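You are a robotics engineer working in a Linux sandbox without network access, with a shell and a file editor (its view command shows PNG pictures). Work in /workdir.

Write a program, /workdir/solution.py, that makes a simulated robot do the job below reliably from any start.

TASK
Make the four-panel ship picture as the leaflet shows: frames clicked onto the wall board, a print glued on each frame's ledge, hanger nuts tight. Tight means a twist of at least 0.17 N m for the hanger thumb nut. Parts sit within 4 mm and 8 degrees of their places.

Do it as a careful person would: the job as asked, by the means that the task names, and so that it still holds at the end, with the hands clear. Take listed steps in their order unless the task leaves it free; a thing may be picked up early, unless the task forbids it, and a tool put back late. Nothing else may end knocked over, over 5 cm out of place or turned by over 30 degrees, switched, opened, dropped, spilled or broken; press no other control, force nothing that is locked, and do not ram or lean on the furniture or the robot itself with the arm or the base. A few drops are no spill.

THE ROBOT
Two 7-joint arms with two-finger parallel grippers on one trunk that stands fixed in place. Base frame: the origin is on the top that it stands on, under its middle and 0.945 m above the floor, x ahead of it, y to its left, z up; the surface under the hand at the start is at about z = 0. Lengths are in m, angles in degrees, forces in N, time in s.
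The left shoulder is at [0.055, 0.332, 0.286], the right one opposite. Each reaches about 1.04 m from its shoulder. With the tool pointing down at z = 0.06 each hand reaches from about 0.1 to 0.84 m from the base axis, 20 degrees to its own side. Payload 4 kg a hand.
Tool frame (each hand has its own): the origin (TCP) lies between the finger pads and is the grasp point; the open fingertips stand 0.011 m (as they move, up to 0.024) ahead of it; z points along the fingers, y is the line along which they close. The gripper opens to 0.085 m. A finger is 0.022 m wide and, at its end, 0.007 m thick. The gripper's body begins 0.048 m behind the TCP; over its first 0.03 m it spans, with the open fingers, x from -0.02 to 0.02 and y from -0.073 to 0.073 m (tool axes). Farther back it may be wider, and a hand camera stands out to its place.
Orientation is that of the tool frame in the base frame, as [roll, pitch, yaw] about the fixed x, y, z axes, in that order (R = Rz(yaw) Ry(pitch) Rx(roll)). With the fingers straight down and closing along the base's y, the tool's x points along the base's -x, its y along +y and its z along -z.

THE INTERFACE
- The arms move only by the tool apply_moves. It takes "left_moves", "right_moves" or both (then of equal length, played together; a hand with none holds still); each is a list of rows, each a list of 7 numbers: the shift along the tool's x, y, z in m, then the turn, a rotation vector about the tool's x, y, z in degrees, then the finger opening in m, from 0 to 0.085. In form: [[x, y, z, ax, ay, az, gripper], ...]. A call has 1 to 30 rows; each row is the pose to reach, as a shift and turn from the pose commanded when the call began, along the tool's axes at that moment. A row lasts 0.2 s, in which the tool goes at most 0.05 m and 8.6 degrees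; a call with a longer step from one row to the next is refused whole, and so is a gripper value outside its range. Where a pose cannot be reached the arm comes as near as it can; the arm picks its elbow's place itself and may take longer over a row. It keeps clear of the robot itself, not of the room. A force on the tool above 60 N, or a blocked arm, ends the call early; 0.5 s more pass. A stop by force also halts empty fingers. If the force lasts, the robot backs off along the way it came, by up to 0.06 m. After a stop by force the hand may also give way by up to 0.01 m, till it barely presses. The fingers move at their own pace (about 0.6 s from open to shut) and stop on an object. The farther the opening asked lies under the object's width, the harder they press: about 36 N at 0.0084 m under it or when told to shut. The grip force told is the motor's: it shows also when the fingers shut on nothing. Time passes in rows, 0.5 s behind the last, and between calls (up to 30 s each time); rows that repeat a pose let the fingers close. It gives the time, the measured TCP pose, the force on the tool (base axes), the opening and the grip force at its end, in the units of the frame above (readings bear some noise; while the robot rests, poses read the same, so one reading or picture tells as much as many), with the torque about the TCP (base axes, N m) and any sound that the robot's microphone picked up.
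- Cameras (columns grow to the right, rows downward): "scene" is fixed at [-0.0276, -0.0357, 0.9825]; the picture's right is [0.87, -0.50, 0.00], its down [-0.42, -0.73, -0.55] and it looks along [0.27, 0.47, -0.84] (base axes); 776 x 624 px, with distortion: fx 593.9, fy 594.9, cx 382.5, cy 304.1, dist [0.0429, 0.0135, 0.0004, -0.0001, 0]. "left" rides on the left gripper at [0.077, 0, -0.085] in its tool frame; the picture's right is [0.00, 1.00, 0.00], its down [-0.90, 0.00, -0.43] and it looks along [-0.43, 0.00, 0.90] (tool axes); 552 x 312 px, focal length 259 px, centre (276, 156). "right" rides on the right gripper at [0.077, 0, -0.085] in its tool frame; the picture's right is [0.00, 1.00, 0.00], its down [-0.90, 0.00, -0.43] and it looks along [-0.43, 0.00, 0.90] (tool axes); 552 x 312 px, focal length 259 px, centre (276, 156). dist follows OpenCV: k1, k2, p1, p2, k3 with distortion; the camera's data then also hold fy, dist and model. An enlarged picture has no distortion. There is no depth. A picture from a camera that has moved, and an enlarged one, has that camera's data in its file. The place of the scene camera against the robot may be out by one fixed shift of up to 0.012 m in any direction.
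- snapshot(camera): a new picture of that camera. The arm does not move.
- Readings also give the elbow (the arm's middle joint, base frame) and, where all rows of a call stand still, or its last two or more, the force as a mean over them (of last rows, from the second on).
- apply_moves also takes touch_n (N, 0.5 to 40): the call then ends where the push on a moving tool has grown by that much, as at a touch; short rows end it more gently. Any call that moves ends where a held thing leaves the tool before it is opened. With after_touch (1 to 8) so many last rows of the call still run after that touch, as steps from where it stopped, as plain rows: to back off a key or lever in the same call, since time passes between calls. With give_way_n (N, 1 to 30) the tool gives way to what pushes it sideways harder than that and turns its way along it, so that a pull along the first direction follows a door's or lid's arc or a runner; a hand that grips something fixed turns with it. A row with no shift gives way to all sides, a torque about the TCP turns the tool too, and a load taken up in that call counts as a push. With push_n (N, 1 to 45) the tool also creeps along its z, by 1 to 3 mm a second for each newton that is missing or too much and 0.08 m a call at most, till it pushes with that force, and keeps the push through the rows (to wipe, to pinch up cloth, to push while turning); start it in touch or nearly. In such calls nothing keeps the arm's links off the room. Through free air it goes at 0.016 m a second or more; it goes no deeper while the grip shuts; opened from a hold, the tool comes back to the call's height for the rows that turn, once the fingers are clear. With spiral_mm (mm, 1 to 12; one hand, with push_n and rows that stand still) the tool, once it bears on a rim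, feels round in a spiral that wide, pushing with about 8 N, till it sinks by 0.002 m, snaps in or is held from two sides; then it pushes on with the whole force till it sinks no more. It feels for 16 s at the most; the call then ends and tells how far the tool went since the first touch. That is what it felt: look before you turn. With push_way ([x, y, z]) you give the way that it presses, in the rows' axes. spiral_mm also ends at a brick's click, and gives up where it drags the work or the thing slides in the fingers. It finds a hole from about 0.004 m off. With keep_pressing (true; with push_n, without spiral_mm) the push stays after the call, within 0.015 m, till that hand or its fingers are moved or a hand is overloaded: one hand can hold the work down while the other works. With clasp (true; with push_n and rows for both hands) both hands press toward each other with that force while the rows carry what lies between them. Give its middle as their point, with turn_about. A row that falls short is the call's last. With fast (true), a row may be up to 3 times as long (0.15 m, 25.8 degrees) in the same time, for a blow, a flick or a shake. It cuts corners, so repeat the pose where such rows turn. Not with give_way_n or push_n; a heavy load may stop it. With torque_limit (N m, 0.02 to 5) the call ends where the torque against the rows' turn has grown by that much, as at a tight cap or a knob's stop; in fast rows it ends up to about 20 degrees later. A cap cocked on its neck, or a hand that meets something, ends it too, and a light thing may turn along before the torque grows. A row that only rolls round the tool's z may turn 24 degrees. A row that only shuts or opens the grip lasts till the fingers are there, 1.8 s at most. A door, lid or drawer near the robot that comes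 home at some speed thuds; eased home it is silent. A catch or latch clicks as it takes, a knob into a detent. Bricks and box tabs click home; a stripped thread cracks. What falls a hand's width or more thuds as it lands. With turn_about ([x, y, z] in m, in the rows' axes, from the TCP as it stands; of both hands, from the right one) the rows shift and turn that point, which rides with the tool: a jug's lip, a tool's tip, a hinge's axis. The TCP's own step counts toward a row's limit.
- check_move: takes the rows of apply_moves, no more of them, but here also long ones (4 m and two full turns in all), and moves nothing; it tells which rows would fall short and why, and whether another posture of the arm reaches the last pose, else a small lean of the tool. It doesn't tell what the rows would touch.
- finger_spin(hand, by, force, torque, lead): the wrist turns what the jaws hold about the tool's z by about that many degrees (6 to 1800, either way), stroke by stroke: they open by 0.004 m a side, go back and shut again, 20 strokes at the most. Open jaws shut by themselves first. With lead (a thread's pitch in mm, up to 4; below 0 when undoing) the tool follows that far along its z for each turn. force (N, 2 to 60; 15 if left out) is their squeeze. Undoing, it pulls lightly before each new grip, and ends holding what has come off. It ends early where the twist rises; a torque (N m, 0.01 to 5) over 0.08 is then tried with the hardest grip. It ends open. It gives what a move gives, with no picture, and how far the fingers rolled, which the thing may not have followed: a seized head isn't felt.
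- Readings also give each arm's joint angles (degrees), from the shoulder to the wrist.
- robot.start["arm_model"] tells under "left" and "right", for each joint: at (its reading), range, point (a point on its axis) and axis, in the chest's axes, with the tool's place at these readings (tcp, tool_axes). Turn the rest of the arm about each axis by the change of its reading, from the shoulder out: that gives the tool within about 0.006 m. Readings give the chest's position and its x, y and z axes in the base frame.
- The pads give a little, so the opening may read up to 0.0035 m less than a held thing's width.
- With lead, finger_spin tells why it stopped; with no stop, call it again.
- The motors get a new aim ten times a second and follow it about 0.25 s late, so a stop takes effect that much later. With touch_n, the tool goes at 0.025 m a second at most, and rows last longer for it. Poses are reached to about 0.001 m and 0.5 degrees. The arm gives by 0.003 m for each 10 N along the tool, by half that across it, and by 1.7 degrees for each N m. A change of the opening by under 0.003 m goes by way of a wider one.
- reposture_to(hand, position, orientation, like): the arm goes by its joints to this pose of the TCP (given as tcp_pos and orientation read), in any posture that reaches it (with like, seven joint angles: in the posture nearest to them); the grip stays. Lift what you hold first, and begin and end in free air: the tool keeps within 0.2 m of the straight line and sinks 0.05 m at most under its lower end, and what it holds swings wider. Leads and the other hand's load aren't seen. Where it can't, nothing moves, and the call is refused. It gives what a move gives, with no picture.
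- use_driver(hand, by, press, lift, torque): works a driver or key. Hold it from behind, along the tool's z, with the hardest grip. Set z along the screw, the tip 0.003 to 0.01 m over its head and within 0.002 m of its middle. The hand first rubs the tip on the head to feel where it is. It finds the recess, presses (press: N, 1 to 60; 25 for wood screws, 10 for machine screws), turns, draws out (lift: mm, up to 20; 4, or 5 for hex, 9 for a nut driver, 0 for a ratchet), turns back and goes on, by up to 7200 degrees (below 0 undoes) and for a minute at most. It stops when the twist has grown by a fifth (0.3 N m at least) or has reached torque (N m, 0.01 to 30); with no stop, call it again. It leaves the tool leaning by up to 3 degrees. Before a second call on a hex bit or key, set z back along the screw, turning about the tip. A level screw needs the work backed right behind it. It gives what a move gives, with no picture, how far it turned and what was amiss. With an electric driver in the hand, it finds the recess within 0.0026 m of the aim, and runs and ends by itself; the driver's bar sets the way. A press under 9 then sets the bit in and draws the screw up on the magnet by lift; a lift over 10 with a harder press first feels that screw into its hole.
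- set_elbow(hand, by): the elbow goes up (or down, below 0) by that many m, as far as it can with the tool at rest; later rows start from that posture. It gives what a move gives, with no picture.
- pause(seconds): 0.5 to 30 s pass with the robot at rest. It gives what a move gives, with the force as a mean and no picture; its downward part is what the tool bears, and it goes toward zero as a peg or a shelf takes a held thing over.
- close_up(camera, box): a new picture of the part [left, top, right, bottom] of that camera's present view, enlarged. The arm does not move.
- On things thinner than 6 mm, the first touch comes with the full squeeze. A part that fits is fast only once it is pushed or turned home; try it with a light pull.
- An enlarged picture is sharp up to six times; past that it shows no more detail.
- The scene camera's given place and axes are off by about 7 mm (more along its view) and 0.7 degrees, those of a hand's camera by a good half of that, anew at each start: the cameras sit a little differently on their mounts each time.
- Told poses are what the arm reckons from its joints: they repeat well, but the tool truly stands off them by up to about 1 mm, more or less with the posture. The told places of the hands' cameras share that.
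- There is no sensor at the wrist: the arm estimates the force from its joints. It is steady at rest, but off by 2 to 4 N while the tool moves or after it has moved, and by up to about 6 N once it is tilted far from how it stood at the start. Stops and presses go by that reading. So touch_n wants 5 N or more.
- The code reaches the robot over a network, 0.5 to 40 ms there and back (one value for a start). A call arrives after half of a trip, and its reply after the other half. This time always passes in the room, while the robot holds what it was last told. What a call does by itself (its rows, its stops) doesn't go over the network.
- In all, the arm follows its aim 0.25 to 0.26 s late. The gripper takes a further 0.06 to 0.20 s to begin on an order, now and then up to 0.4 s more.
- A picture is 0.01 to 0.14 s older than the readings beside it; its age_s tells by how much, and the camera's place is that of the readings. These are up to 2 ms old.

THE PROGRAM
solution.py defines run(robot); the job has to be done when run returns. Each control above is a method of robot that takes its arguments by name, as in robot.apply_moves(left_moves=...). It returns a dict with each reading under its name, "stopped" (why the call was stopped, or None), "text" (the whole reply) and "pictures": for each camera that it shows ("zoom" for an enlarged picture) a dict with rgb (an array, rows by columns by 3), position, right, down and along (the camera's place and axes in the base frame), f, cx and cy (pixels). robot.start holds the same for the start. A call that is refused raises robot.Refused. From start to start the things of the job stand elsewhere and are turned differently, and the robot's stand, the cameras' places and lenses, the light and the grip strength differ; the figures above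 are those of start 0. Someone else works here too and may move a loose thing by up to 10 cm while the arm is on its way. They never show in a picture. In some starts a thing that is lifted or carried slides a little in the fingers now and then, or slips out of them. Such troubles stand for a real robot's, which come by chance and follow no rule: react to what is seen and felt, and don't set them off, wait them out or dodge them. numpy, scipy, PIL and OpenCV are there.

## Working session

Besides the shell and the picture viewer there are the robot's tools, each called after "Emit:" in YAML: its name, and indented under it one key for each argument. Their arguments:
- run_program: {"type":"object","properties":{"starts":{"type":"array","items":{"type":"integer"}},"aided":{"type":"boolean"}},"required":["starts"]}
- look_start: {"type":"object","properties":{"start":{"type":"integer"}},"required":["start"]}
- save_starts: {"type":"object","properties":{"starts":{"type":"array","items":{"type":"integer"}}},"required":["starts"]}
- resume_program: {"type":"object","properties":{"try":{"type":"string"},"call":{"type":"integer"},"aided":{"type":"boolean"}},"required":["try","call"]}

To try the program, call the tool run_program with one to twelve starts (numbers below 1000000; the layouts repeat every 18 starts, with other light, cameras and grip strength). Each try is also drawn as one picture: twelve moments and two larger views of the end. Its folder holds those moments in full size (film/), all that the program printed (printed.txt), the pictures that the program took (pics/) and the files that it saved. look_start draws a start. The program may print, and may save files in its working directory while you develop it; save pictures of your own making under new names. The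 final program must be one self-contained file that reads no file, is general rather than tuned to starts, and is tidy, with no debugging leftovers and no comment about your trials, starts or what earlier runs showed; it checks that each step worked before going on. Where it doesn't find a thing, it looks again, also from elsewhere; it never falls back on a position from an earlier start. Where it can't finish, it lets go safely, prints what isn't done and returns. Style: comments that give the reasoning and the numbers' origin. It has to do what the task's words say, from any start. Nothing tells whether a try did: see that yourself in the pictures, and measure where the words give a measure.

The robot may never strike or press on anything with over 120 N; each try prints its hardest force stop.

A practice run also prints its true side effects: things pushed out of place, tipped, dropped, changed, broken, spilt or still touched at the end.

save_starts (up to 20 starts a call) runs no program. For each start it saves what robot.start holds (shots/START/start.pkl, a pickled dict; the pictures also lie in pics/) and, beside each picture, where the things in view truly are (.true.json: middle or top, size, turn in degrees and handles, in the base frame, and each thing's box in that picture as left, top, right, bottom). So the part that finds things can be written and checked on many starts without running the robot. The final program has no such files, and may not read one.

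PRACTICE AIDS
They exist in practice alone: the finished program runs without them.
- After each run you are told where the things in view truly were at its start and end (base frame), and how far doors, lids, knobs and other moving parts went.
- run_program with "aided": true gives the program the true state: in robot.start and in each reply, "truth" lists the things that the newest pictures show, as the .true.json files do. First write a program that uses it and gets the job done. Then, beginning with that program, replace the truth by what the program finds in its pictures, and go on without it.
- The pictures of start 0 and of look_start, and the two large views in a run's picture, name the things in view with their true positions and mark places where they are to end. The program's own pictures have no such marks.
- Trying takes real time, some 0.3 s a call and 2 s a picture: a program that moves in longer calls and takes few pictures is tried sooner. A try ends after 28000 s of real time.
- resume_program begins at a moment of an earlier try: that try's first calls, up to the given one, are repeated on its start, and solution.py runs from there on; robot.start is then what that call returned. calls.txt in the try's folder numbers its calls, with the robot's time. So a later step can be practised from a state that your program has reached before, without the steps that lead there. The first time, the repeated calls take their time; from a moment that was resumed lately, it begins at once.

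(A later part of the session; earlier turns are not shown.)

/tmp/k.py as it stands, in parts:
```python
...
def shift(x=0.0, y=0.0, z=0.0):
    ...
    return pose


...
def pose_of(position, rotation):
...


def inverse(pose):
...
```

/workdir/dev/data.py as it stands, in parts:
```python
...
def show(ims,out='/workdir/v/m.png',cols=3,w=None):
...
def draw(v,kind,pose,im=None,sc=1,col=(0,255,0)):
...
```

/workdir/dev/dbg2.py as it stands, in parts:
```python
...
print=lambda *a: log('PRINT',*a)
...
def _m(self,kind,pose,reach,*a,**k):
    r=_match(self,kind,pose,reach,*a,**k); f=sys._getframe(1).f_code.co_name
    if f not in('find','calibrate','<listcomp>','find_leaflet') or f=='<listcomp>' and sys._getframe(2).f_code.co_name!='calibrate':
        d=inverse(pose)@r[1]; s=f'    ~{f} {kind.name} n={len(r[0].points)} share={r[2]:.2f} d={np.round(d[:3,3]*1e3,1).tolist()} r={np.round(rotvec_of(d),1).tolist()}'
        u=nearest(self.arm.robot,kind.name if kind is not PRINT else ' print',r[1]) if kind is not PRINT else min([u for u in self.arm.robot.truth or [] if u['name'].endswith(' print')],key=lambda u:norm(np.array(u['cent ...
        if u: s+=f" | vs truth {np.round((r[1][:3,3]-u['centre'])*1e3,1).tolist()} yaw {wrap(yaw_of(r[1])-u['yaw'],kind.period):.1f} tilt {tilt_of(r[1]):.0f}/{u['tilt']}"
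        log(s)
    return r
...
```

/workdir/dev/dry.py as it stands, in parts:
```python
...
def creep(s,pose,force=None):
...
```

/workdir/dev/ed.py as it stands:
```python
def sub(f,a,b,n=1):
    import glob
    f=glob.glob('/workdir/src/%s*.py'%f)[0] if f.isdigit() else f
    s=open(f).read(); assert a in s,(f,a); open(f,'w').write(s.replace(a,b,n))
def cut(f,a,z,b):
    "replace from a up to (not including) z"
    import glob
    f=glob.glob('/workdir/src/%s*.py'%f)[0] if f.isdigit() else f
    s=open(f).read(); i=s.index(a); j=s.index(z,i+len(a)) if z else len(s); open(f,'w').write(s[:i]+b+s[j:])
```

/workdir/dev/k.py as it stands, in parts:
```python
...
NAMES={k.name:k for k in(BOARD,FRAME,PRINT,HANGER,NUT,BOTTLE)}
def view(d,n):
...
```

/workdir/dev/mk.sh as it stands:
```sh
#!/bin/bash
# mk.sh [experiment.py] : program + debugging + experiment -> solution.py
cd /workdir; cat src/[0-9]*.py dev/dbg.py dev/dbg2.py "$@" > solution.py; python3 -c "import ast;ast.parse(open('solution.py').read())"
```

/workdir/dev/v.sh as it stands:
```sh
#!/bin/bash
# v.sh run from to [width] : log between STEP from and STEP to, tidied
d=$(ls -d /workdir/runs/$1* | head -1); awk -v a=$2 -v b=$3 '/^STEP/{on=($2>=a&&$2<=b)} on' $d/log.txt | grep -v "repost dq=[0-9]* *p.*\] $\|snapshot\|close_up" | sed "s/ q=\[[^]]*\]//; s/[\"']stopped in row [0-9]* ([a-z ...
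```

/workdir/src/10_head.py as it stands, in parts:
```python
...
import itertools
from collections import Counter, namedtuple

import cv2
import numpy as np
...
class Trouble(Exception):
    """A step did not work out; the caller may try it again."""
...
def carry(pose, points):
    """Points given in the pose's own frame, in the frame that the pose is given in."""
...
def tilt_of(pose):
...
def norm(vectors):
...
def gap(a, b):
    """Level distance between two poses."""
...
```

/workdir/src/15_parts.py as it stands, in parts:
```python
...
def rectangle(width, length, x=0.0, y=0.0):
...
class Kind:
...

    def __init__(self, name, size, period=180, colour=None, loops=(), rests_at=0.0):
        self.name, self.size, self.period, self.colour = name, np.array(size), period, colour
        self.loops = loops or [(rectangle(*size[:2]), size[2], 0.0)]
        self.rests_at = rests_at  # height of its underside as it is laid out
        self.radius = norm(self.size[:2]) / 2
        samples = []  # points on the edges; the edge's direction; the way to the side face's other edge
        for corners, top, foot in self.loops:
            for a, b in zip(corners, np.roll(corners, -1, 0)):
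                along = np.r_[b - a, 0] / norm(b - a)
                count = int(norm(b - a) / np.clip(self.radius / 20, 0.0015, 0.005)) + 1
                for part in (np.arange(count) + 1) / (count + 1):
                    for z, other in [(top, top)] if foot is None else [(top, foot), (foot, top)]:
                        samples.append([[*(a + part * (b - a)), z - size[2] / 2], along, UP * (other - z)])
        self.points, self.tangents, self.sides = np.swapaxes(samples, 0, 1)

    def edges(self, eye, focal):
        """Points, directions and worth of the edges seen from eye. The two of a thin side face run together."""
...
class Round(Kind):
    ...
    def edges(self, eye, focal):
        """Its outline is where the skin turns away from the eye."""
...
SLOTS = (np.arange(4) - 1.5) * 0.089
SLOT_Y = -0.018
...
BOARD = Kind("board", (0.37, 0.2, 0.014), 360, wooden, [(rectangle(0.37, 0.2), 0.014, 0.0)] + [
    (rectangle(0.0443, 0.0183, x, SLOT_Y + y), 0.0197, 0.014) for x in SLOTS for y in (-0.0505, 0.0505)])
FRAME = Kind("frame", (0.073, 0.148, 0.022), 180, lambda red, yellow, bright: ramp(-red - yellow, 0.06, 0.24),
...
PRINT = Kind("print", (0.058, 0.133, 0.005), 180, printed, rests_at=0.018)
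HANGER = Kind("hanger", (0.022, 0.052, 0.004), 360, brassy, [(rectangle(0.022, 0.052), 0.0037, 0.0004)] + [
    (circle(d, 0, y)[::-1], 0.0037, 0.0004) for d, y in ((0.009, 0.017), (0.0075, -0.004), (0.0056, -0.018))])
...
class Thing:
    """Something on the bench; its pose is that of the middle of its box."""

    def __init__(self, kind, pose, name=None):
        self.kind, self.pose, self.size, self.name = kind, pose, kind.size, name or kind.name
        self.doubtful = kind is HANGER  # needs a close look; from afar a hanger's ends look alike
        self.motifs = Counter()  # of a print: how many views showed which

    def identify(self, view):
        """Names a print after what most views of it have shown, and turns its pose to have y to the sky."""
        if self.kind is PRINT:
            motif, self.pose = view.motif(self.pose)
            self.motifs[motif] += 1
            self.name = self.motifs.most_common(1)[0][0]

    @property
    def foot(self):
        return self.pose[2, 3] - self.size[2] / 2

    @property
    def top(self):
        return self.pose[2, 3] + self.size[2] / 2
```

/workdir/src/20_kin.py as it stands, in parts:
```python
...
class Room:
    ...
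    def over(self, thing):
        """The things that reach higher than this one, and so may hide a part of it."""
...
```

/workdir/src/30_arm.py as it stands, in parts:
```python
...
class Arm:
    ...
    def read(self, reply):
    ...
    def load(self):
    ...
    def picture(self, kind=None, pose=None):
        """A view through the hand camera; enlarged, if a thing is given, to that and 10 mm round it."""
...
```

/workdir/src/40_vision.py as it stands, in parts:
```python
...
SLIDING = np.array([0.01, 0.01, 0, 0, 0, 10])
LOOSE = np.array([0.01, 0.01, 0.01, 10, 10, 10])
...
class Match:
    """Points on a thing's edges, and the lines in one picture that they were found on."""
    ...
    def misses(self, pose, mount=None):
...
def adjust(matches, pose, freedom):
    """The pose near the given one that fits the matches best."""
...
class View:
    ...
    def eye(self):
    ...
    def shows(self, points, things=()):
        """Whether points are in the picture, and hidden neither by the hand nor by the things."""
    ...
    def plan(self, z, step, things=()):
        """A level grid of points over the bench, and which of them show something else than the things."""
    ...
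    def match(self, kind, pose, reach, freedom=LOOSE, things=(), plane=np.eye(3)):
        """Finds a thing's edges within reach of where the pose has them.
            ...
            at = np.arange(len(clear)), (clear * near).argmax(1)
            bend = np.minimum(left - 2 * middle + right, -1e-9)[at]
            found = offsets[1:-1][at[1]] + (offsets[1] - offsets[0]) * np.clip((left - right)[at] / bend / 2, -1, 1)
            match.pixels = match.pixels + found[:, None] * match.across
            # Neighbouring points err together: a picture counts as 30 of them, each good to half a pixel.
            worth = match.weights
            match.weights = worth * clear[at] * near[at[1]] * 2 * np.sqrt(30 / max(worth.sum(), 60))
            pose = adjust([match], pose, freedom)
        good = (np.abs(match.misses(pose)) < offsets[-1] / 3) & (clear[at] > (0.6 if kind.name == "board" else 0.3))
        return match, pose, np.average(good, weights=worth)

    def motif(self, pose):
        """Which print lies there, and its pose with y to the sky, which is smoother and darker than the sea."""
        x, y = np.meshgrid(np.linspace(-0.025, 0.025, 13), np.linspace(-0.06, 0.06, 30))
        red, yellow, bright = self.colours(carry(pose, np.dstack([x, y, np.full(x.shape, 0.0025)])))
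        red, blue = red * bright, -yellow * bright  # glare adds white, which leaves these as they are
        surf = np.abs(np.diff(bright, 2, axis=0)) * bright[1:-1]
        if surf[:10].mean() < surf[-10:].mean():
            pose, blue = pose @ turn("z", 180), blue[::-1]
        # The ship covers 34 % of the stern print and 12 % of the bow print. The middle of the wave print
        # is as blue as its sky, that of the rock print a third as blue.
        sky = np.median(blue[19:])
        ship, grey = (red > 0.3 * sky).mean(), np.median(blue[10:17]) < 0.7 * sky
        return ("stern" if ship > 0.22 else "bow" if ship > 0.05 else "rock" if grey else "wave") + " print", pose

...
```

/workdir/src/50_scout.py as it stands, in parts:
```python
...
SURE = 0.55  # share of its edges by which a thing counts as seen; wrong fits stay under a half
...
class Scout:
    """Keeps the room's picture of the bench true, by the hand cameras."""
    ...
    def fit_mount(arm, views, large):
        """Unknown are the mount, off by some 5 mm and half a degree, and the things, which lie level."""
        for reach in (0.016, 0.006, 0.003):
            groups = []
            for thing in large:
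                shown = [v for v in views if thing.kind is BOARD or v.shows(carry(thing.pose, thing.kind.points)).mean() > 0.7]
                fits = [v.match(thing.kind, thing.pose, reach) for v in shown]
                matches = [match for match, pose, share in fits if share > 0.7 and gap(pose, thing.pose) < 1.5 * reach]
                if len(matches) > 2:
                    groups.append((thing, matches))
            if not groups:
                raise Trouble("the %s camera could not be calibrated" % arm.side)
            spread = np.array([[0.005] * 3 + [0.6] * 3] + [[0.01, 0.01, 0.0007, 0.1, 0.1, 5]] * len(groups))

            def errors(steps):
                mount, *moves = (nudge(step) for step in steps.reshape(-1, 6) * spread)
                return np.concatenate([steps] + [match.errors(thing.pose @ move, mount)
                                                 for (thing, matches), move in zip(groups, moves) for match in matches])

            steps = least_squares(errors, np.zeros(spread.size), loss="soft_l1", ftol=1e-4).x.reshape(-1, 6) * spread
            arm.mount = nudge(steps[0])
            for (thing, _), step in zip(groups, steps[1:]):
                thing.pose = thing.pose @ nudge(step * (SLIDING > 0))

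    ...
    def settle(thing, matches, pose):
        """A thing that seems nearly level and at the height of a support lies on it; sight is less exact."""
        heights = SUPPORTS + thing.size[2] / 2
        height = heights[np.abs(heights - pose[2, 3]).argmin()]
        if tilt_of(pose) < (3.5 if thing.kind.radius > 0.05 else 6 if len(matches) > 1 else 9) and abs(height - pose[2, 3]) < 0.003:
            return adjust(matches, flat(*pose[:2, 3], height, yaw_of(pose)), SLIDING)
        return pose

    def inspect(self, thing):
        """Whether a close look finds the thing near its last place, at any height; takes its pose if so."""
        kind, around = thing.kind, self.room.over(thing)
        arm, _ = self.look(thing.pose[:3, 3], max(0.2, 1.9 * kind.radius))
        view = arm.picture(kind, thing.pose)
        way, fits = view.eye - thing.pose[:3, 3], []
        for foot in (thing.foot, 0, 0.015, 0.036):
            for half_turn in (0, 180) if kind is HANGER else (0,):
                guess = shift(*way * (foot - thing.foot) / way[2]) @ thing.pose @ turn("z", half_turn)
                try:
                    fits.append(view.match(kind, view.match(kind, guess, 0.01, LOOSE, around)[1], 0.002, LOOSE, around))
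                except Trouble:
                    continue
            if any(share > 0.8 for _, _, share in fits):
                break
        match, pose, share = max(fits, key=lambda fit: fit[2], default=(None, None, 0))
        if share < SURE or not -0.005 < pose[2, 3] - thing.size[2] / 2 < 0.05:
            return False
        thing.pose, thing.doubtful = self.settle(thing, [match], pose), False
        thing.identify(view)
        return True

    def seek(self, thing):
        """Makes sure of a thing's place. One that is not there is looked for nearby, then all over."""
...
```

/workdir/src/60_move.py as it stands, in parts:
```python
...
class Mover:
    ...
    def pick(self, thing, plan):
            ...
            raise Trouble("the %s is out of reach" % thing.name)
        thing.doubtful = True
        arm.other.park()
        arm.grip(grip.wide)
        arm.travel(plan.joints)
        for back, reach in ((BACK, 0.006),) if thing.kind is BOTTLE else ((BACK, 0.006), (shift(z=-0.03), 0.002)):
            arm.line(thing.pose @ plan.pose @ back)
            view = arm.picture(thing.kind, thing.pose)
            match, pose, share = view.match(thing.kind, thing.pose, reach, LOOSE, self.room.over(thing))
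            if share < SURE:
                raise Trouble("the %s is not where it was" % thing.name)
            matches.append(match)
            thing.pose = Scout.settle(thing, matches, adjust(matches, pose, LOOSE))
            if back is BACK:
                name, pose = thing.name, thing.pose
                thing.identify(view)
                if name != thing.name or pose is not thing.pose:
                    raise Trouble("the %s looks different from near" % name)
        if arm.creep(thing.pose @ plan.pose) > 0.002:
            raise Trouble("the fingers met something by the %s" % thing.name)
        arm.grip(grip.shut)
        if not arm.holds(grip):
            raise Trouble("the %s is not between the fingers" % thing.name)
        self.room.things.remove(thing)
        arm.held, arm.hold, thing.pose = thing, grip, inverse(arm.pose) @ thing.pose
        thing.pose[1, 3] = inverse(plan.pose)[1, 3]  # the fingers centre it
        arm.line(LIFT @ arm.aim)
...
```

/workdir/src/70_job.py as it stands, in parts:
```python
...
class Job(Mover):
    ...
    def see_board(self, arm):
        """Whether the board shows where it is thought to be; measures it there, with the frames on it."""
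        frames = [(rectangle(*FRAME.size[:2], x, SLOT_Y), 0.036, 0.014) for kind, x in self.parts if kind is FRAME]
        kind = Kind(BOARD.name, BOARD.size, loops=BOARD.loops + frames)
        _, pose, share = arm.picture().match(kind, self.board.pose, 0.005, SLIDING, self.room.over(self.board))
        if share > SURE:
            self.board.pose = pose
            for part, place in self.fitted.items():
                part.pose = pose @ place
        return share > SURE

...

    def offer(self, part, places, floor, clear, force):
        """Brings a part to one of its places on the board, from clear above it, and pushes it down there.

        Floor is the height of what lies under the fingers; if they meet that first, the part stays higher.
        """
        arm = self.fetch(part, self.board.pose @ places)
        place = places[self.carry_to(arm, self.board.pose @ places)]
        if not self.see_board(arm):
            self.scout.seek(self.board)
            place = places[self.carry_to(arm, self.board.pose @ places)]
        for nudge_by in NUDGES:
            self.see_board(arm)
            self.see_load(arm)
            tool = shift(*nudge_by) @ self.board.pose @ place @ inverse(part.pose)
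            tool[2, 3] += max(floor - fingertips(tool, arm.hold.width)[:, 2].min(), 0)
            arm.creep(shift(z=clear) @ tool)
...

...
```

```bash
cd /workdir; cat > /tmp/e.py <<'E'
exec(open('/workdir/dev/ed.py').read())
sub('50','''shown = [v for v in views if thing.kind is BOARD or v.shows(carry(thing.pose, thing.kind.points)).mean() > 0.7]''','''enough = 150 if thing.kind is not PRINT else 70  # points: half of its edges
                shown = [v for v in views if len(v.edges(thing.kind, thing.pose, ())[0]) > enough]''')
E
python3 /tmp/e.py; export OMP_NUM_THREADS=1; time python3 dev/t_c.py 033_start{54,57,60} 026_start36 2>&1 | cut -c1-330
```

```text
033_start54
 15 things, err [1.8, 2.9, 3.1, 4.2, 3.2, 1.2, 7.6, 2.0, 1.0, 3.0, 2.8, 2.9, 2.9, 1.9, 2.3] cpu 12.0
 left mount [ 1.1 -0.5 -1.8] [ 0.2  -0.11  0.21] shares [('board', [0.93, 0.97, 0.94, 0.95, 0.74])] cpu 15.1
 right mount [-1.   2.5  4. ] [ 0.19 -0.04  0.34] shares [('print', [0.99, 0.9, 0.82]), ('print', [0.97, 0.98, 1.0, 0.99, 1.0])] cpu 20.1
 15 things, err [0.7, 1.0, 0.3, 0.7, 0.7, 1.3, 6.4, 2.2, 0.5, 1.1, 1.6, 0.9, 1.2, 1.1, 0.4] cpu 34.1
033_start57
 15 things, err [5.0, 3.0, 3.1, 2.8, 2.5, 4.0, 4.2, 7.0, 5.9, 3.0, 5.8, 4.5, 3.5, 3.8, 4.9] cpu 11.6
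 left mount [-1.4 -0.2  0.4] [ 0.4  -0.12 -0.05] shares [('board', [0.94, 0.95, 0.88, 0.95, 0.84])] cpu 14.4
 right mount [-1.   2.5 -0.6] [-0.14 -0.19  0.81] shares [('print', [0.98, 0.88, 0.91, 0.69]), ('print', [0.94, 0.98, 0.99, 0.97, 1.0])] cpu 18.4
 15 things, err [0.4, 1.7, 1.3, 1.3, 1.6, 1.7, 0.4, 6.9, 6.5, 0.9, 0.8, 0.8, 0.4, 0.5, 0.3] cpu 32.9
033_start60
 15 things, err [6.3, 4.3, 4.5, 5.7, 5.9, 7.0, 3.9, 4.3, 5.4, 4.7, 5.5, 12.4, 4.7, 5.4, 4.2] cpu 12.7
 left mount [-4.3 -1.4 -3.3] [0.3  0.17 0.1 ] shares [('board', [0.94, 0.87, 0.89, 0.91, 0.93])] cpu 15.1
 right mount [-6.9 -2.2  0.6] [-0.32  0.37  0.14] shares [('print', [0.99, 0.98, 0.99, 0.99, 1.0]), ('print', [1.0, 1.0, 0.91])] cpu 18.2
 15 things, err [1.1, 1.5, 1.0, 0.1, 1.0, 0.9, 1.8, 0.6, 0.3, 1.6, 0.7, 8.1, 1.2, 0.8, 0.7] cpu 30.8
multiprocessing.pool.RemoteTraceback: 
"""
Traceback (most recent call last):
  File "/workdir/dev/t_c.py", line 10, in one
    room=Room(); room.arms=[]; sc=Scout(room); t0=time.process_time(); sc.take_stock(vs[:5])
                                                                       ~~~~~~~~~~~~~^^^^^^^^
  File "/workdir/src/50_scout.py", line 93, in take_stock
    raise Trouble("the wall board is not to be seen")
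Trouble: the wall board is not to be seen
"""

The above exception was the direct cause of the following exception:

Traceback (most recent call last):
  File "/workdir/dev/t_c.py", line 32, in <module>
    for r in P.imap(one,runs): print(r)
             ~~~~~~^^^^^^^^^^
Trouble: the wall board is not to be seen
real	1m5.276s
user	1m36.681s
sys	0m1.938s
```

```bash
cd /workdir; ls runs/026_start36 | head -20 | tr '\n' ' '; echo; ls runs/032_start0 | head -20 | tr '\n' ' '; echo; head -20 runs/026_start36/log.txt | cut -c1-150; head -12 runs/032_start0/log.txt | cut -c1-150
```

```text
calls.txt film film.png log.txt pics printed.txt solution.py 
calls.txt film film.png k0007_v.pkl k0011_v.pkl k0013_v.pkl k0015_v.pkl k0017_v.pkl k0019_v.pkl k0026_v.pkl k0030_v.pkl k0032_v.pkl k0034_v.pkl k0036_v.pkl k0038_v.pkl k0045_v.pkl k0049_v.pkl k0051_v.pkl k0053_v.pkl k0055_v.pkl 
  #1 r t=3 repost dq=0  p=[404.1, -337.8, 420.3] f=[0.6, 0.5, -1.7] w=85.2 gf=0.0 q=[12, 9, 15, 76, 0, 102, 103] 
  #2 r t=5 repost dq=8  p=[312.2, -513.4, 396.6] f=[1.6, -0.2, -1.1] w=85.2 gf=0.1 q=[-22, 2, 15, 88, 0, 93, 87] 
  #3 r t=8 repost dq=1  p=[155.7, -589.3, 368.4] f=[0.1, 0.5, -1.5] w=85.2 gf=0.0 q=[-69, -5, 1, 100, 0, 85, 70] 
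  #4 l t=13 repost dq=0  p=[270.0, 497.9, 397.1] f=[-0.4, 0.8, -0.1] w=85.2 gf=0.0 q=[-22, -12, 0, 102, 14, 84, -68] 
  #5 snapshot left
Traceback (most recent call last):
  File "solution.py", line 999, in run
    S.survey(robot.start['pictures']['scene'])
    ~~~~~~~~^^^^^^^^^^^^^^^^^^^^^^^^^^^^^^^^^^
  File "solution.py", line 878, in survey
    views += self.overview(0.27, self.middle + offset)
             ~~~~~~~~~~~~~^^^^^^^^^^^^^^^^^^^^^^^^^^^^
  File "solution.py", line 791, in overview
    view = arm.picture()
  File "solution.py", line 984, in _pic
    v=_picture(self,kind,pose)
  File "solution.py", line 535, in picture
    return View(self.read(self.robot.snapshot(camera=self.side))["pictures"][self.side], self)
                ~~~~~~~~~^^^^^^^^^^^^^^^^^^^^^^^^^^^^^^^^^^^^^^^
  File "solution.py", line 381, in read
  #1 r t=4 repost dq=0  p=[444.7, -392.9, 349.8] f=[0.0, 2.3, -0.5] w=85.0 gf=0.0 q=[-9, 11, 1, 87, -1, 83, 100] 
```

```bash
cd /workdir; cat > /tmp/e.py <<'E'
exec(open('/workdir/dev/ed.py').read())
sub('40','''(clear[at] > (0.6 if kind.name == "board" else 0.3))''','''(clear[at] > kind.faintest)''')
sub('15','''loops=(), rests_at=0.0):''','''loops=(), rests_at=0.0, faintest=0.3):''')
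sub('15','''        self.radius = norm(self.size[:2]) / 2
''','''        self.faintest = faintest  # how clear, from 0 to 1, an edge has to be to count
        self.radius = norm(self.size[:2]) / 2
''')
sub('15','''    (rectangle(0.0443, 0.0183, x, SLOT_Y + y), 0.0197, 0.014) for x in SLOTS for y in (-0.0505, 0.0505)])''','''    (rectangle(0.0443, 0.0183, x, SLOT_Y + y), 0.0197, 0.014) for x in SLOTS for y in (-0.0505, 0.0505)],
    faintest=0.6)  # its grain has faint edges everywhere''')
sub('70','''loops=BOARD.loops + frames)''','''loops=BOARD.loops + frames, faintest=BOARD.faintest)''')
E
python3 /tmp/e.py; for r in 54 57 60; do grep -a "see_board" runs/033_start$r/log.txt | sed 's/.*share=\([0-9.]*\).*/\1/' | tr '\n' ' '; echo; done; dev/v.sh 033_start54 7 7 220 | head -40
```

```text
1.00 1.00 0.82 0.83 0.81 0.79 0.88 0.85 0.91 0.91 0.96 0.82 0.89 0.90 
0.95 1.00 0.82 0.83 0.67 0.72 0.66 0.71 0.88 0.91 0.93 0.80 0.60 0.60 0.74 0.78 
0.89 0.85 0.96 0.97 0.92 0.97 0.93 0.96 0.85 0.91 0.89 0.86 0.86 0.90 
STEP 7 lay the rock print call 239 t 455
    ~pick rock print at [0.481,0.13,0.02] left cost 19 tilt 0 final True
  #242 l t=462 1r[0,0,0,0,0,0,70.0]  p=[155.7,589.8,368.3] f=[-2.4,-0.1,0.2] w=70.8 gf=0.1 
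  #245 l t=470 1r[0.1,-0.2,0,0,0,0,70.0]  p=[481.2,129.8,110.4] f=[-1.6,1.5,-1.3] w=70.8 gf=0.1 
    ~pick print n=90 share=1.00 d=[0.1,0.6,-0.6] r=[0.1,2.2,-0.2] | vs truth [0,0.2,-1.1] yaw 0.1 tilt 2/0
  #247 l t=470 2r[0.9,0,50.0,0,0,0.1,70.0]  p=[482.2,129.8,60.0] f=[-0.9,1.5,0.9] w=70.8 gf=0.1 
    ~pick print n=90 share=0.98 d=[-0.3,0.7,-0.2] r=[0,-1.0,0.0] | vs truth [1.0,0.5,-0.7] yaw 0.2 tilt 1/0
  #249 l t=473 8r[0.4,-0.1,30.0,0,0,0,70.0] T6 p=[482.4,129.7,30.0] f=[-1.6,0.7,1.2] w=70.8 gf=0.1 
  #250 l t=474 1r[0,0,0,0,0,0,54.0]  p=[482.3,129.7,30.0] f=[-1.5,0.8,1.0] w=58.0 gf=17.0 
  #251 l t=475 3r[0,0,-60.0,0,0,0,54.0]  p=[481.9,130.2,89.7] f=[-0.9,1.2,-1.3] w=58.0 gf=16.7 
    ~see_board board n=76 share=0.89 d=[-0.4,0.6,0.0] r=[0,0,-0.2] | vs truth [0.3,0.5,-8.0] yaw -0.2 tilt 0/0
    ~see_board board n=77 share=0.90 d=[-0.1,0,0.0] r=[0,0,0.0] | vs truth [0.4,0.6,-8.0] yaw -0.2 tilt 0/0
    ~see_load print n=58 share=0.90 d=[-0.4,-4.2,0.1] r=[-0.1,-1.4,0.0] | vs truth [-3.2,0.9,0.2] yaw 0.2 tilt 1/1
    ~see_load print n=71 share=0.83 d=[-0.3,-19.3,0.1] r=[0,-0.7,0.0] | vs truth [-18.3,0.8,0.2] yaw 0.2 tilt 1/1
    ~see_load print n=71 share=0.86 d=[-0.1,0.1,0.0] r=[0,-0.7,-0.0] | vs truth [-18.2,0.8,0.3] yaw 0.2 tilt 1/1
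  #258 l t=486 11r[5.0,-0.4,40.1,0,0,0.2,54.0] T6 p=[304.8,633.6,62.3] f=[-0.9,1.1,0.2] w=58.0 gf=17.0 
    ~true_up ([0.2,0.2,-0.9],[-0.1,-0.2,0.2]) -> ([0.2,0.2,-0.9],[-0.1,-0.2,0.2])
  #259 l t=488 4r[0,0,14.0,0,0,0,54.0] T6 p=[305.0,634.0,55.7] f=[-1.3,0.8,1.2] w=58.0 gf=16.6 [TOUCH
  #260 l t=489 1r[0,0,0,0,0,0,63.0]  p=[304.5,633.5,55.4] f=[-0.9,1.1,0.2] w=62.8 gf=0.0 
  #261 l t=490 3r[0,0,-80.0,0,0,0,63.0]  p=[304.4,633.2,135.8] f=[-1.5,1.6,-1.1] w=62.8 gf=0.1 
```

```bash
cd /workdir; cat > dev/t_l.py <<'E'
import sys; runs=sys.argv[1:]; sys.argv=['',runs[0]]
exec(open('/workdir/dev/k.py').read().split("if __name__")[0])
ims=[]
for run in runs:
    d=glob.glob('/workdir/runs/%s*'%run)[0]
    for f in sorted(glob.glob(d+'/k*_v.pkl')):
        k=pickle.load(open(f,'rb'))
        if k['kind'] in('print',) and k['opening']<.062:
            v=view(d,int(f[-10:-6])); kind=NAMES[k['kind']]; guess=k['pose']; pads=(inverse(v.tool)@guess)[[0,2,1],:3]
            u=min([u for u in k['truth'] if u['name'].endswith(' print')],key=lambda u:norm(u['centre']-guess[:3,3]))
            for off in (0,.005,-.005,.012,-.012):
                g=guess@shift(0,off)
                a=v.match(kind,g,.003); b=v.match(kind,v.match(kind,g,.015,plane=pads)[1],.003,plane=pads)
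                print(run,f[-10:-6],off,*[(round(float(r[2]),2),np.round((r[1][:3,3]-u['centre'])*1e3,1).tolist()) for r in(a,b)])
            ims.append(draw(v,kind,b[1],sc=700/v.rgb.shape[1]))
show(ims,cols=2)
E
OMP_NUM_THREADS=1 python3 dev/t_l.py 033_start54 033_start57 033_start60
```

```text
033_start54 0257 0 (1.0, [0.4, 0.7, 0.2]) (1.0, [0.4, 0.7, 0.2])
033_start54 0257 0.005 (0.95, [7.0, 0.7, 0.1]) (1.0, [0.4, 0.7, 0.2])
033_start54 0257 -0.005 (1.0, [0.4, 0.7, 0.2]) (1.0, [0.4, 0.7, 0.2])
033_start54 0257 0.012 (0.94, [16.8, 0.8, 0.0]) (0.89, [32.0, 1.1, 0.1])
033_start54 0257 -0.012 (0.77, [-11.7, 0.6, 0.1]) (0.98, [0.4, 0.7, 0.2])
033_start57 0266 0 (1.0, [0.6, -0.1, -0.2]) (1.0, [0.6, -0.1, -0.2])
033_start57 0266 0.005 (0.96, [10.1, -0.1, -0.2]) (1.0, [0.6, -0.1, -0.2])
033_start57 0266 -0.005 (1.0, [0.6, -0.1, -0.2]) (1.0, [0.6, -0.1, -0.2])
033_start57 0266 0.012 (0.99, [17.1, -0.1, -0.2]) (0.86, [31.7, 0.1, -0.3])
033_start57 0266 -0.012 (0.63, [-9.7, 0.0, -0.3]) (1.0, [0.6, -0.1, -0.2])
033_start57 0291 0 (0.97, [5.6, 0.0, 0.3]) (0.84, [23.1, 0.1, 11.0])
033_start57 0291 0.005 (0.94, [8.7, 0.0, 0.3]) (0.84, [23.1, 0.1, 11.0])
033_start57 0291 -0.005 (0.94, [-0.5, -0.1, 0.3]) (0.84, [23.1, 0.1, 11.0])
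033_start57 0291 0.012 (0.9, [19.9, -0.9, 2.4]) (0.84, [23.1, 0.1, 11.0])
033_start57 0291 -0.012 (0.63, [-6.8, 0.3, 0.2]) (0.66, [-29.4, -0.1, 0.2])
033_start60 0266 0 (0.95, [0.5, -1.0, 2.0]) (0.97, [0.4, -1.1, 2.0])
033_start60 0266 0.005 (0.86, [0.9, -4.6, 1.8]) (0.96, [0.4, -1.1, 2.1])
033_start60 0266 -0.005 (0.96, [0.6, -1.0, 1.9]) (0.96, [0.4, -1.1, 2.1])
033_start60 0266 0.012 (0.9, [0.8, -15.9, 1.9]) (0.9, [1.7, -31.2, 2.0])
033_start60 0266 -0.012 (0.62, [0.9, 8.7, 1.7]) (0.96, [0.3, -1.1, 2.2])
```

View /workdir/v/m.png

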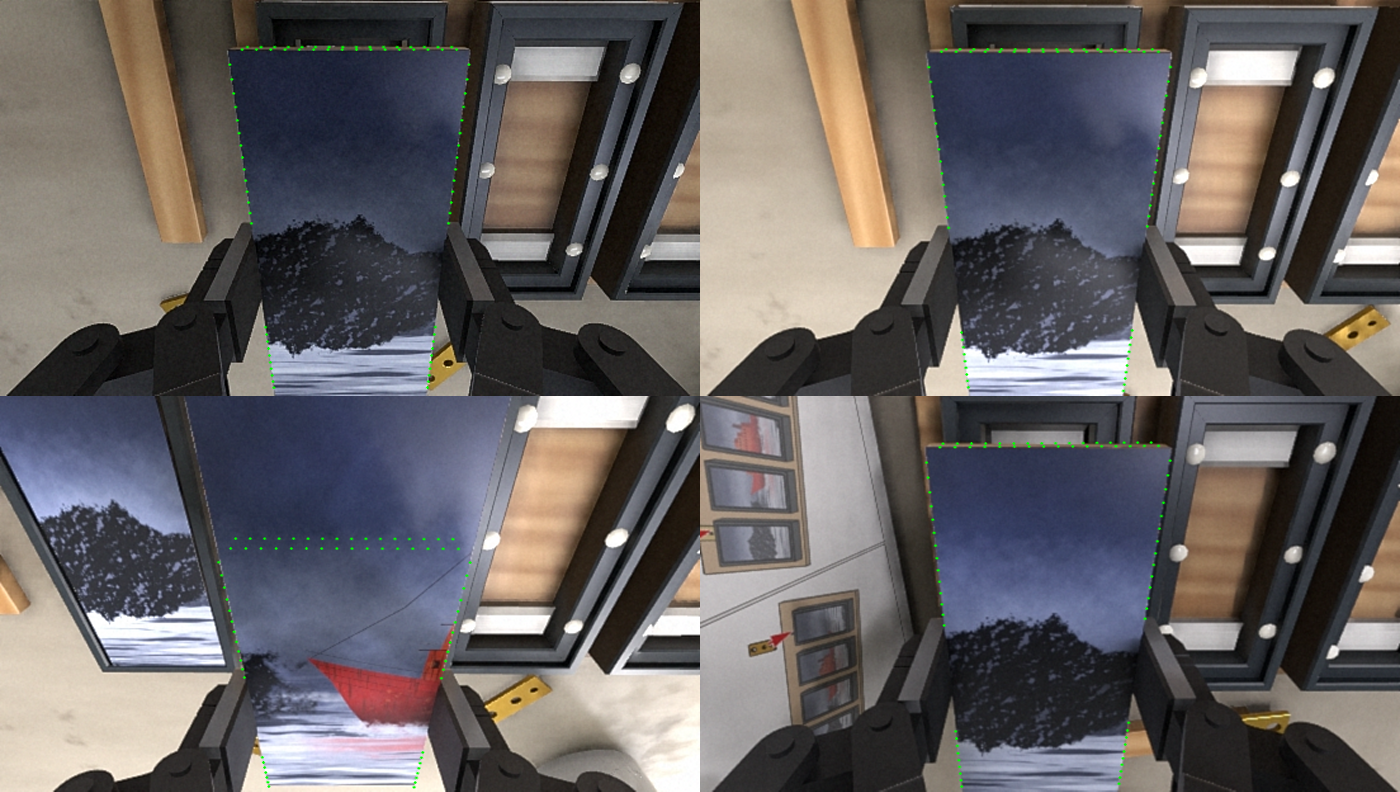

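```bash
cd /workdir; cat > /tmp/e.py <<'E'
exec(open('/workdir/dev/ed.py').read())
sub('10','from collections import Counter, namedtuple\n','from collections import Counter, namedtuple\nfrom functools import cached_property\n')
sub('15','''        self.motifs = Counter()  # of a print: how many views showed which
''','''        self.motifs = Counter()  # of a print: how many views showed which
        self.marks = []  # of a print: points of its picture, and their looks, from each close view
''')
sub('40','''    def motif(self, pose):''','''    @cached_property
    def features(self):
        """Pixels that can be told again in other pictures, and their looks."""
        grey = cv2.cvtColor(np.uint8(255 * (self.rgb / 255) ** 0.6), cv2.COLOR_RGB2GRAY)  # the prints are dark
        keys, looks = cv2.SIFT_create(contrastThreshold=0.015, enable_precise_upscale=True).detectAndCompute(grey, None)
        return np.array([key.pt for key in keys]), looks

    def marks(self, pose):
        """The features on the print that lies there, as points in its own frame, and their looks."""
        pixels, looks = self.features
        camera = inverse(pose) @ self.told @ self.arm.mount
        rays = np.c_[pixels - self.centre, np.full(len(pixels), self.focal)] @ camera[:3, :3].T
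        points = camera[:3, 3] + rays * (PRINT.size[2] / 2 - camera[2, 3]) / rays[:, 2:]
        on_it = (np.abs(points[:, :2]) < PRINT.size[:2] / 2 - 0.003).all(1) & self.shows(carry(pose, points))
        return points[on_it], looks[on_it]

    def trace(self, marks):
        """Finds a print by the marks of its picture, however it lies. Gives the match and the pose, or None."""
        pixels, looks = self.features
        pairs = [(points[best.queryIdx], pixels[best.trainIdx]) for points, known in marks if len(points)
                 for best, second in cv2.BFMatcher().knnMatch(known, looks, 2) if best.distance < 0.8 * second.distance]
        if len(pairs) < 10:
            return None
        points, pixels = (np.array(each) for each in zip(*pairs))
        agree = cv2.findHomography(points[:, :2], pixels, cv2.RANSAC, 2.5, maxIters=10000)[1].ravel() > 0
        points, pixels = points[agree], pixels[agree]
        if len(np.unique(np.rint(pixels / 4), axis=0)) < 8:
            return None
        _, axis, place = cv2.solvePnP(points, (pixels - self.centre) / self.focal, np.eye(3), None, flags=cv2.SOLVEPNP_SQPNP)
        pose = self.told @ self.arm.mount @ pose_of(place.ravel(), cv2.Rodrigues(axis)[0])
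        # A point is as good as two edges that cross; like these, all of them count as 30.
        match = Match(self, points.repeat(2, 0), np.full(2 * len(points), np.sqrt(30 / max(len(points), 30))),
                      pixels.repeat(2, 0), np.tile(np.eye(2), (len(points), 1)), self.focal / norm(place.ravel()))
        return (match, pose) if np.abs(match.misses(pose)).mean() < 1.5 else None

    def motif(self, pose):''')
E
python3 /tmp/e.py; cat > dev/t_s.py <<'E'
import sys; runs=sys.argv[1:]; sys.argv=['',runs[0]]
exec(open('/workdir/dev/k.py').read().split("if __name__")[0])
ims=[]
for run in runs:
    d=glob.glob('/workdir/runs/%s*'%run)[0]; marks={}
    for f in sorted(glob.glob(d+'/k*_v.pkl')):
        k=pickle.load(open(f,'rb'))
        if k['kind']!='print': continue
        v=view(d,int(f[-10:-6])); guess=k['pose']; P=[u for u in k['truth'] if u['name'].endswith(' print')]
        if not P: continue
        u=min(P,key=lambda u:norm(u['centre']-guess[:3,3])); s='%s %s %s open %.0f'%(run,f[-10:-6],u['name'],k['opening']*1e3)
        if u['name'] in marks:
            t=time.process_time(); r=v.trace(marks[u['name']])
            if r is None: s+=' NONE'
            else:
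                s+=' n=%d d=%s tilt %.1f/%s'%(len(r[0].points)/2,np.round((r[1][:3,3]-u['centre'])*1e3,1).tolist(),tilt_of(r[1]),u['tilt'])
                m,p,sh=v.match(PRINT,r[1],.002); p=adjust([m,r[0]],p,LOOSE); s+=' | share %.2f d=%s tilt %.1f cpu %.2f'%(sh,np.round((p[:3,3]-u['centre'])*1e3,1).tolist(),tilt_of(p),time.process_time()-t)
        if k['opening']>.062 and abs(guess[2,3]-.0205)<.002 and len(marks.get(u['name'],[]))<2 and u['tilt']<1:
            m,p,sh=v.match(PRINT,guess,.003,SLIDING); marks.setdefault(u['name'],[]).append(v.marks(p)); s+=' learn %d'%len(marks[u['name']][-1][0])
        print(s)
E
OMP_NUM_THREADS=1 python3 dev/t_s.py 033_start54 033_start57 033_start60 031_start36 032_start90 032_start36 | cut -c1-200
```

```text
033_start54 0246 rock print open 71 learn 124
033_start54 0248 rock print open 71 n=37 d=[-0.6, 0.4, -0.4] tilt 0.4/0 | share 0.93 d=[-0.4, 0.5, -0.6] tilt 0.4 cpu 0.11 learn 129
033_start54 0257 rock print open 58 n=65 d=[-0.2, 0.8, 0.1] tilt 0.8/1 | share 1.00 d=[0.2, 0.8, 0.2] tilt 0.7 cpu 0.08
033_start57 0255 rock print open 71 learn 152
033_start57 0257 rock print open 71 n=64 d=[0.6, 0.1, 0.1] tilt 0.2/0 | share 0.91 d=[0.3, 0.1, -0.2] tilt 0.3 cpu 0.08 learn 195
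033_start57 0266 rock print open 58 n=100 d=[0.5, 0.1, -0.3] tilt 0.4/0 | share 1.00 d=[0.5, 0.0, -0.3] tilt 0.5 cpu 0.08
033_start57 0280 bow print open 70 learn 110
033_start57 0282 bow print open 70 n=60 d=[0.3, 0.0, -0.1] tilt 0.1/0 | share 0.99 d=[0.5, -0.0, -0.2] tilt 0.6 cpu 0.09 learn 136
033_start57 0291 bow print open 58 n=36 d=[5.9, -0.1, 0.1] tilt 0.3/0 | share 0.97 d=[6.0, -0.1, 0.3] tilt 0.2 cpu 0.08
033_start60 0255 rock print open 70 learn 185
033_start60 0257 rock print open 70 n=92 d=[1.4, 0.0, 0.3] tilt 0.2/0 | share 0.93 d=[1.1, 0.1, 0.8] tilt 0.2 cpu 0.08 learn 230
033_start60 0266 rock print open 58 n=125 d=[0.8, -1.2, 0.7] tilt 0.6/1 | share 0.96 d=[0.8, -1.3, 1.4] tilt 0.9 cpu 0.09
031_start36 0244 rock print open 70 learn 145
031_start36 0246 rock print open 70 n=55 d=[0.2, -0.7, 0.0] tilt 0.3/0 | share 0.98 d=[-0.0, -0.6, -0.1] tilt 0.7 cpu 0.08 learn 144
031_start36 0253 rock print open 54 n=101 d=[0.0, 0.2, -1.0] tilt 0.3/0 | share 0.98 d=[-0.3, 0.2, -0.3] tilt 0.9 cpu 0.08
031_start36 0257 rock print open 70 n=129 d=[0.2, -0.2, -0.6] tilt 0.2/0 | share 0.98 d=[0.1, -0.2, -0.6] tilt 0.5 cpu 0.08
031_start36 0259 rock print open 70 n=142 d=[-0.0, -0.4, -0.6] tilt 0.1/0 | share 0.98 d=[-0.1, -0.4, -0.4] tilt 0.5 cpu 0.08
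031_start36 0268 rock print open 54 n=50 d=[0.8, -1.4, -0.8] tilt 37.6/37 | share 0.98 d=[0.6, -1.4, -1.7] tilt 36.9 cpu 0.10
031_start36 0272 rock print open 54 n=76 d=[1.0, -1.0, -0.6] tilt 37.7/37 | share 0.97 d=[0.8, -0.8, -1.5] tilt 36.8 cpu 0.09
032_start90 0011 rock print open 58
032_start90 0013 rock print open 58
032_start90 0015 rock print open 58
032_start90 0017 rock print open 58
032_start90 0019 rock print open 58
032_start90 0030 rock print open 58
032_start90 0032 rock print open 58
032_start90 0034 rock print open 58
032_start90 0036 rock print open 58
032_start90 0049 stern print open 58
032_start90 0051 stern print open 58
032_start90 0064 bow print open 58
032_start90 0066 bow print open 58
032_start90 0068 bow print open 58
032_start90 0070 bow print open 58
032_start90 0080 bow print open 58
032_start90 0082 bow print open 58
032_start90 0084 bow print open 58
032_start90 0086 bow print open 58
032_start90 0099 wave print open 58
032_start90 0101 wave print open 58
032_start90 0103 wave print open 58
032_start90 0105 wave print open 58
032_start90 0107 wave print open 58
032_start90 0118 wave print open 58
032_start90 0120 wave print open 58
032_start90 0122 wave print open 58
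032_start90 0124 wave print open 58
032_start90 0126 wave print open 58
032_start90 0137 wave print open 58
032_start90 0139 wave print open 56
032_start90 0149 wave print open 58
032_start90 0151 wave print open 58
032_start90 0153 wave print open 58
032_start90 0155 wave print open 58
032_start90 0157 wave print open 58
032_start90 0168 wave print open 58
032_start90 0170 wave print open 58
032_start90 0172 wave print open 58
032_start90 0174 wave print open 58
032_start90 0184 wave print open 58
032_start90 0186 wave print open 58
032_start36 0010 rock print open 58
032_start36 0012 rock print open 58
032_start36 0014 rock print open 58
032_start36 0016 rock print open 58
032_start36 0018 rock print open 58
032_start36 0029 rock print open 58
032_start36 0031 rock print open 58
032_start36 0041 rock print open 58
032_start36 0043 rock print open 58
032_start36 0045 rock print open 58
032_start36 0047 rock print open 58
032_start36 0060 stern print open 58
032_start36 0062 stern print open 58
032_start36 0064 stern print open 58
032_start36 0066 stern print open 58
032_start36 0068 stern print open 58
032_start36 0079 stern print open 58
032_start36 0081 stern print open 58
032_start36 0083 stern print open 58
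032_start36 0085 stern print open 58
032_start36 0087 stern print open 58
032_start36 0098 stern print open 58
032_start36 0100 stern print open 58
032_start36 0102 stern print open 58
032_start36 0104 stern print open 58
032_start36 0106 stern print open 58
032_start36 0117 stern print open 58
032_start36 0119 stern print open 58
032_start36 0121 stern print open 58
032_start36 0123 stern print open 58
032_start36 0133 stern print open 58
032_start36 0135 stern print open 58
032_start36 0137 stern print open 58
032_start36 0139 stern print open 58
032_start36 0141 stern print open 58
032_start36 0152 stern print open 58
032_start36 0154 stern print open 58
032_start36 0156 stern print open 58
032_start36 0166 stern print open 58
032_start36 0168 stern print open 58
032_start36 0170 stern print open 58
032_start36 0180 stern print open 58
032_start36 0182 stern print open 58
032_start36 0184 stern print open 58
032_start36 0186 stern print open 58
032_start36 0188 stern print open 58
032_start36 0199 stern print open 58
```

```bash
cd /workdir; dev/v.sh 033_start57 9 9 230 | head -30; python3 - <<'E'
import pickle,numpy as np
for n in (282,291):
    k=pickle.load(open('/workdir/runs/033_start57/k%04d_v.pkl'%n,'rb'))
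    print(n,k['side'],k['pose'][:3,3],k['tool'][:3,3],k['pic'].get('age_s'),[ (u['name'],u['centre'],u['yaw'],u['tilt']) for u in k['truth'] if 'bow' in u['name']])
E
```

```text
STEP 9 lay the bow print call 275 t 497
    ~pick bow print at [0.294,0.174,0.02] left cost 19 tilt 12 final True
  #276 l t=499 1r[0,0,0,0,0,0,70.0]  p=[299.5,632.2,115.3] f=[0.7,-1.1,0.3] w=70.0 gf=0.1 
  #279 l t=505 1r[0.1,-0.3,0.1,0,0,0,70.0]  p=[286.6,174.4,110.3] f=[1.3,-1.9,1.0] w=70.0 gf=0.1 
    ~pick print n=90 share=0.98 d=[-0.8,4.7,-0.5] r=[-0.2,-0.1,0.3] | vs truth [6.2,0.1,-1.0] yaw -0.1 tilt 0/0
  #281 l t=506 2r[4.4,-0.7,49.1,-0.1,0,-0.3,70.0]  p=[280.2,174.7,61.3] f=[1.6,-0.9,1.4] w=70.0 gf=0.0 
    ~pick print n=88 share=0.98 d=[0.2,0.1,0.2] r=[-0.2,-0.2,-0.0] | vs truth [6.2,0,-0.3] yaw -0.2 tilt 0/0
  #283 l t=509 8r[-0.1,0.1,30.0,0,0,0,70.0] T6 p=[274.6,174.9,31.7] f=[1.9,-1.1,1.0] w=70.0 gf=0.1 
  #284 l t=510 1r[0,0,0,0,0,0,54.0]  p=[274.6,175.0,31.9] f=[2.2,-0.9,1.4] w=58.0 gf=18.1 
  #285 l t=511 3r[-12.5,0,-58.7,0,0,0,54.0]  p=[274.6,175.1,92.7] f=[-0.1,-0.6,-0.4] w=58.0 gf=18.5 
    ~see_board board n=104 share=0.74 d=[0.2,4.3,0.0] r=[0,0,0.5] | vs truth [3.9,-0.4,-8.0] yaw 0.8 tilt 0/0
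    ~see_board board n=100 share=0.78 d=[0.3,5.8,0.0] r=[0,0,-0.4] | vs truth [9.6,-0.6,-8.0] yaw 0.4 tilt 0/0
    ~see_load print n=67 share=0.97 d=[-0.3,-0.3,0.1] r=[0,0.2,-0.0] | vs truth [5.6,0,0.3] yaw 0.2 tilt 0/0
    ~see_load print n=57 share=0.74 d=[0,17.1,10.3] r=[0.4,0.4,-0.2] | vs truth [23.1,-0.2,10.5] yaw -0.0 tilt 0/0
    ~see_load print n=57 share=0.72 d=[0,-0.2,0.0] r=[0.1,0.1,-0.1] | vs truth [22.9,-0.2,10.5] yaw -0.1 tilt 1/0
  #292 l t=520 11r[18.3,0.6,37.2,0,0,-0.1,54.0] T6 p=[286.9,542.2,64.5] f=[2.1,-2.5,1.1] w=58.0 gf=18.8 
    ~true_up ([0.5,0,-0.5],[-0.1,0,0.2]) -> ([0.5,0,-0.5],[-0.1,0,0.2])
  #293 l t=521 4r[2.9,0,13.7,0,0,0,54.0] T6 p=[286.5,542.1,57.5] f=[0.8,-1.6,2.0] w=58.0 gf=18.3 [TOUCH
  #294 l t=522 1r[0,0,0,0,0,0,63.0]  p=[286.5,542.0,57.5] f=[1.1,-2.1,1.1] w=62.8 gf=0.0 
  #295 l t=523 3r[0,0,-80.0,0,0,0,63.0]  p=[303.4,542.4,136.1] f=[1.6,-2.3,0.7] w=62.8 gf=0.1 
282 left [0.2990023  0.17511862 0.0205    ] [0.28019777 0.17484049 0.06130625] 0.042 [('bow print', [0.293, 0.175, 0.021], -90.0, 0)]
291 left [0.29995069 0.54280421 0.09424442] [0.27581272 0.54262247 0.10558556] 0.05 [('bow print', [0.294, 0.543, 0.094], -90.0, 0)]
```

```bash
cd /workdir; cat > /tmp/e.py <<'E'
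exec(open('/workdir/dev/ed.py').read())
sub('15','''        self.doubtful = kind is HANGER  # needs a close look; from afar a hanger's ends look alike
''','''        self.doubtful = kind in (HANGER, PRINT)  # needs a close look; from afar their ends look alike
''')
cut('15','    def identify(self, view):','    @property\n    def foot','''    def identify(self, view):
        """Names a print after what most views of it have shown, and turns its pose to have y to the sky."""
        if self.kind is PRINT and not self.marks:
            motif, self.pose = view.motif(self.pose)
            self.motifs[motif] += 1
            self.name = self.motifs.most_common(1)[0][0]

    def learn(self, view):
        if self.kind is PRINT and len(self.marks) < 3:
            self.marks.append(view.marks(self.pose))

''')
sub('40','''    def motif(self, pose):''','''    def locate(self, thing, pose, reach, things=(), plane=np.eye(3)):
        """Like match, with a list of matches; a print whose picture is known is found by that."""
        traced = self.trace(thing.marks) if thing.marks else None
        if traced is None:
            match, pose, share = self.match(thing.kind, pose, reach, LOOSE, things, plane)
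            return [match], pose, 0.0 if thing.marks else share
        matches = [traced[0], self.match(thing.kind, traced[1], 0.001, LOOSE / 10, things)[0]]
        return matches, adjust(matches, traced[1], LOOSE), 1.0

    def motif(self, pose):''')
sub('50','''fits.append(view.match(kind, view.match(kind, guess, 0.01, LOOSE, around)[1], 0.002, LOOSE, around))''',
 '''fits.append(view.locate(thing, view.locate(thing, guess, 0.01, around)[1], 0.002, around))''')
sub('50','''        match, pose, share = max(fits''','''        matches, pose, share = max(fits''')
sub('50','''self.settle(thing, [match], pose), False
        thing.identify(view)
''','''self.settle(thing, matches, pose), False
        thing.identify(view)
        thing.learn(view)
''')
sub('50','''(3.5 if thing.kind.radius > 0.05 else 6 if len(matches) > 1 else 9)''','''(3.5 if thing.kind.radius > 0.05 else 6 if len(matches) > 1 else 9)''')
cut('60','''            match, pose, share = view.match(thing.kind, thing.pose, reach''','''        if arm.creep(thing.pose @ plan.pose)''','''            found, pose, share = view.locate(thing, thing.pose, reach, self.room.over(thing))
            if share < SURE or gap(pose, thing.pose) > 0.015:
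                raise Trouble("the %s is not where it was" % thing.name)
            matches += found
            thing.pose = Scout.settle(thing, matches, adjust(matches, pose, LOOSE))
            thing.learn(view)
''')
cut('70','''        _, pose, share = arm.picture().match(kind''','''    def offer(''','''        view, over = arm.picture(), self.room.over(self.board)
        # The hand's load hides much, so what is known of the board's place counts a good deal.
        _, pose, share = view.match(kind, self.board.pose, 0.001, SLIDING / 10, over)
        if share > 0.7:
            self.board.pose = pose
            for part, place in self.fitted.items():
                part.pose = pose @ place
        return share > 0.7

    def see_load(self, arm):
        """Measures how the held part sits. Its height and tilt are only believed if it has clearly slid."""
        part = arm.held
        view = arm.picture(part.kind, arm.pose @ part.pose)
        view.load, guess = [], view.tool @ part.pose
        pads = part.pose[[0, 2, 1], :3]  # it slides in the plane of the pads
        near = view.locate(part, guess, 0.003)
        far = view.locate(part, view.locate(part, guess, 0.015, plane=pads)[1], 0.003, plane=pads)
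        matches, pose, share = near if near[2] > far[2] - 0.1 else far
        if share < SURE:
            raise Trouble("the %s does not show in the fingers" % part.name)
        change = inverse(guess) @ pose
        if abs(change[2, 3]) < 0.0015 and tilt_of(change) < (2 if part.kind.radius > 0.05 else 5):
            pose = adjust(matches, guess, SLIDING)
        part.pose = inverse(view.tool) @ pose

''')
sub('70','''            self.scout.seek(self.board)
''','''            self.scout.seek(self.board)
            self.see_board(self.scout.seer)
''') if 0 else None
sub('/workdir/dev/dbg2.py',"""    if f not in('find','calibrate',""","""    if f=='locate': f=sys._getframe(2).f_code.co_name
    if f not in('find','calibrate','fit_mount',""")
sub('/workdir/dev/dbg2.py',"""sys._getframe(2).f_code.co_name!='calibrate'""","""sys._getframe(2).f_code.co_name!='fit_mount'""")
E
python3 /tmp/e.py; grep -n "def match" -A3 src/40*; dev/mk.sh
```

```text
153:    def match(self, kind, pose, reach, freedom=LOOSE, things=(), plane=np.eye(3)):
154-        """Finds a thing's edges within reach of where the pose has them.
155-
156-        The search runs along the first two rows of plane, in the thing's frame, and about the third.
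```

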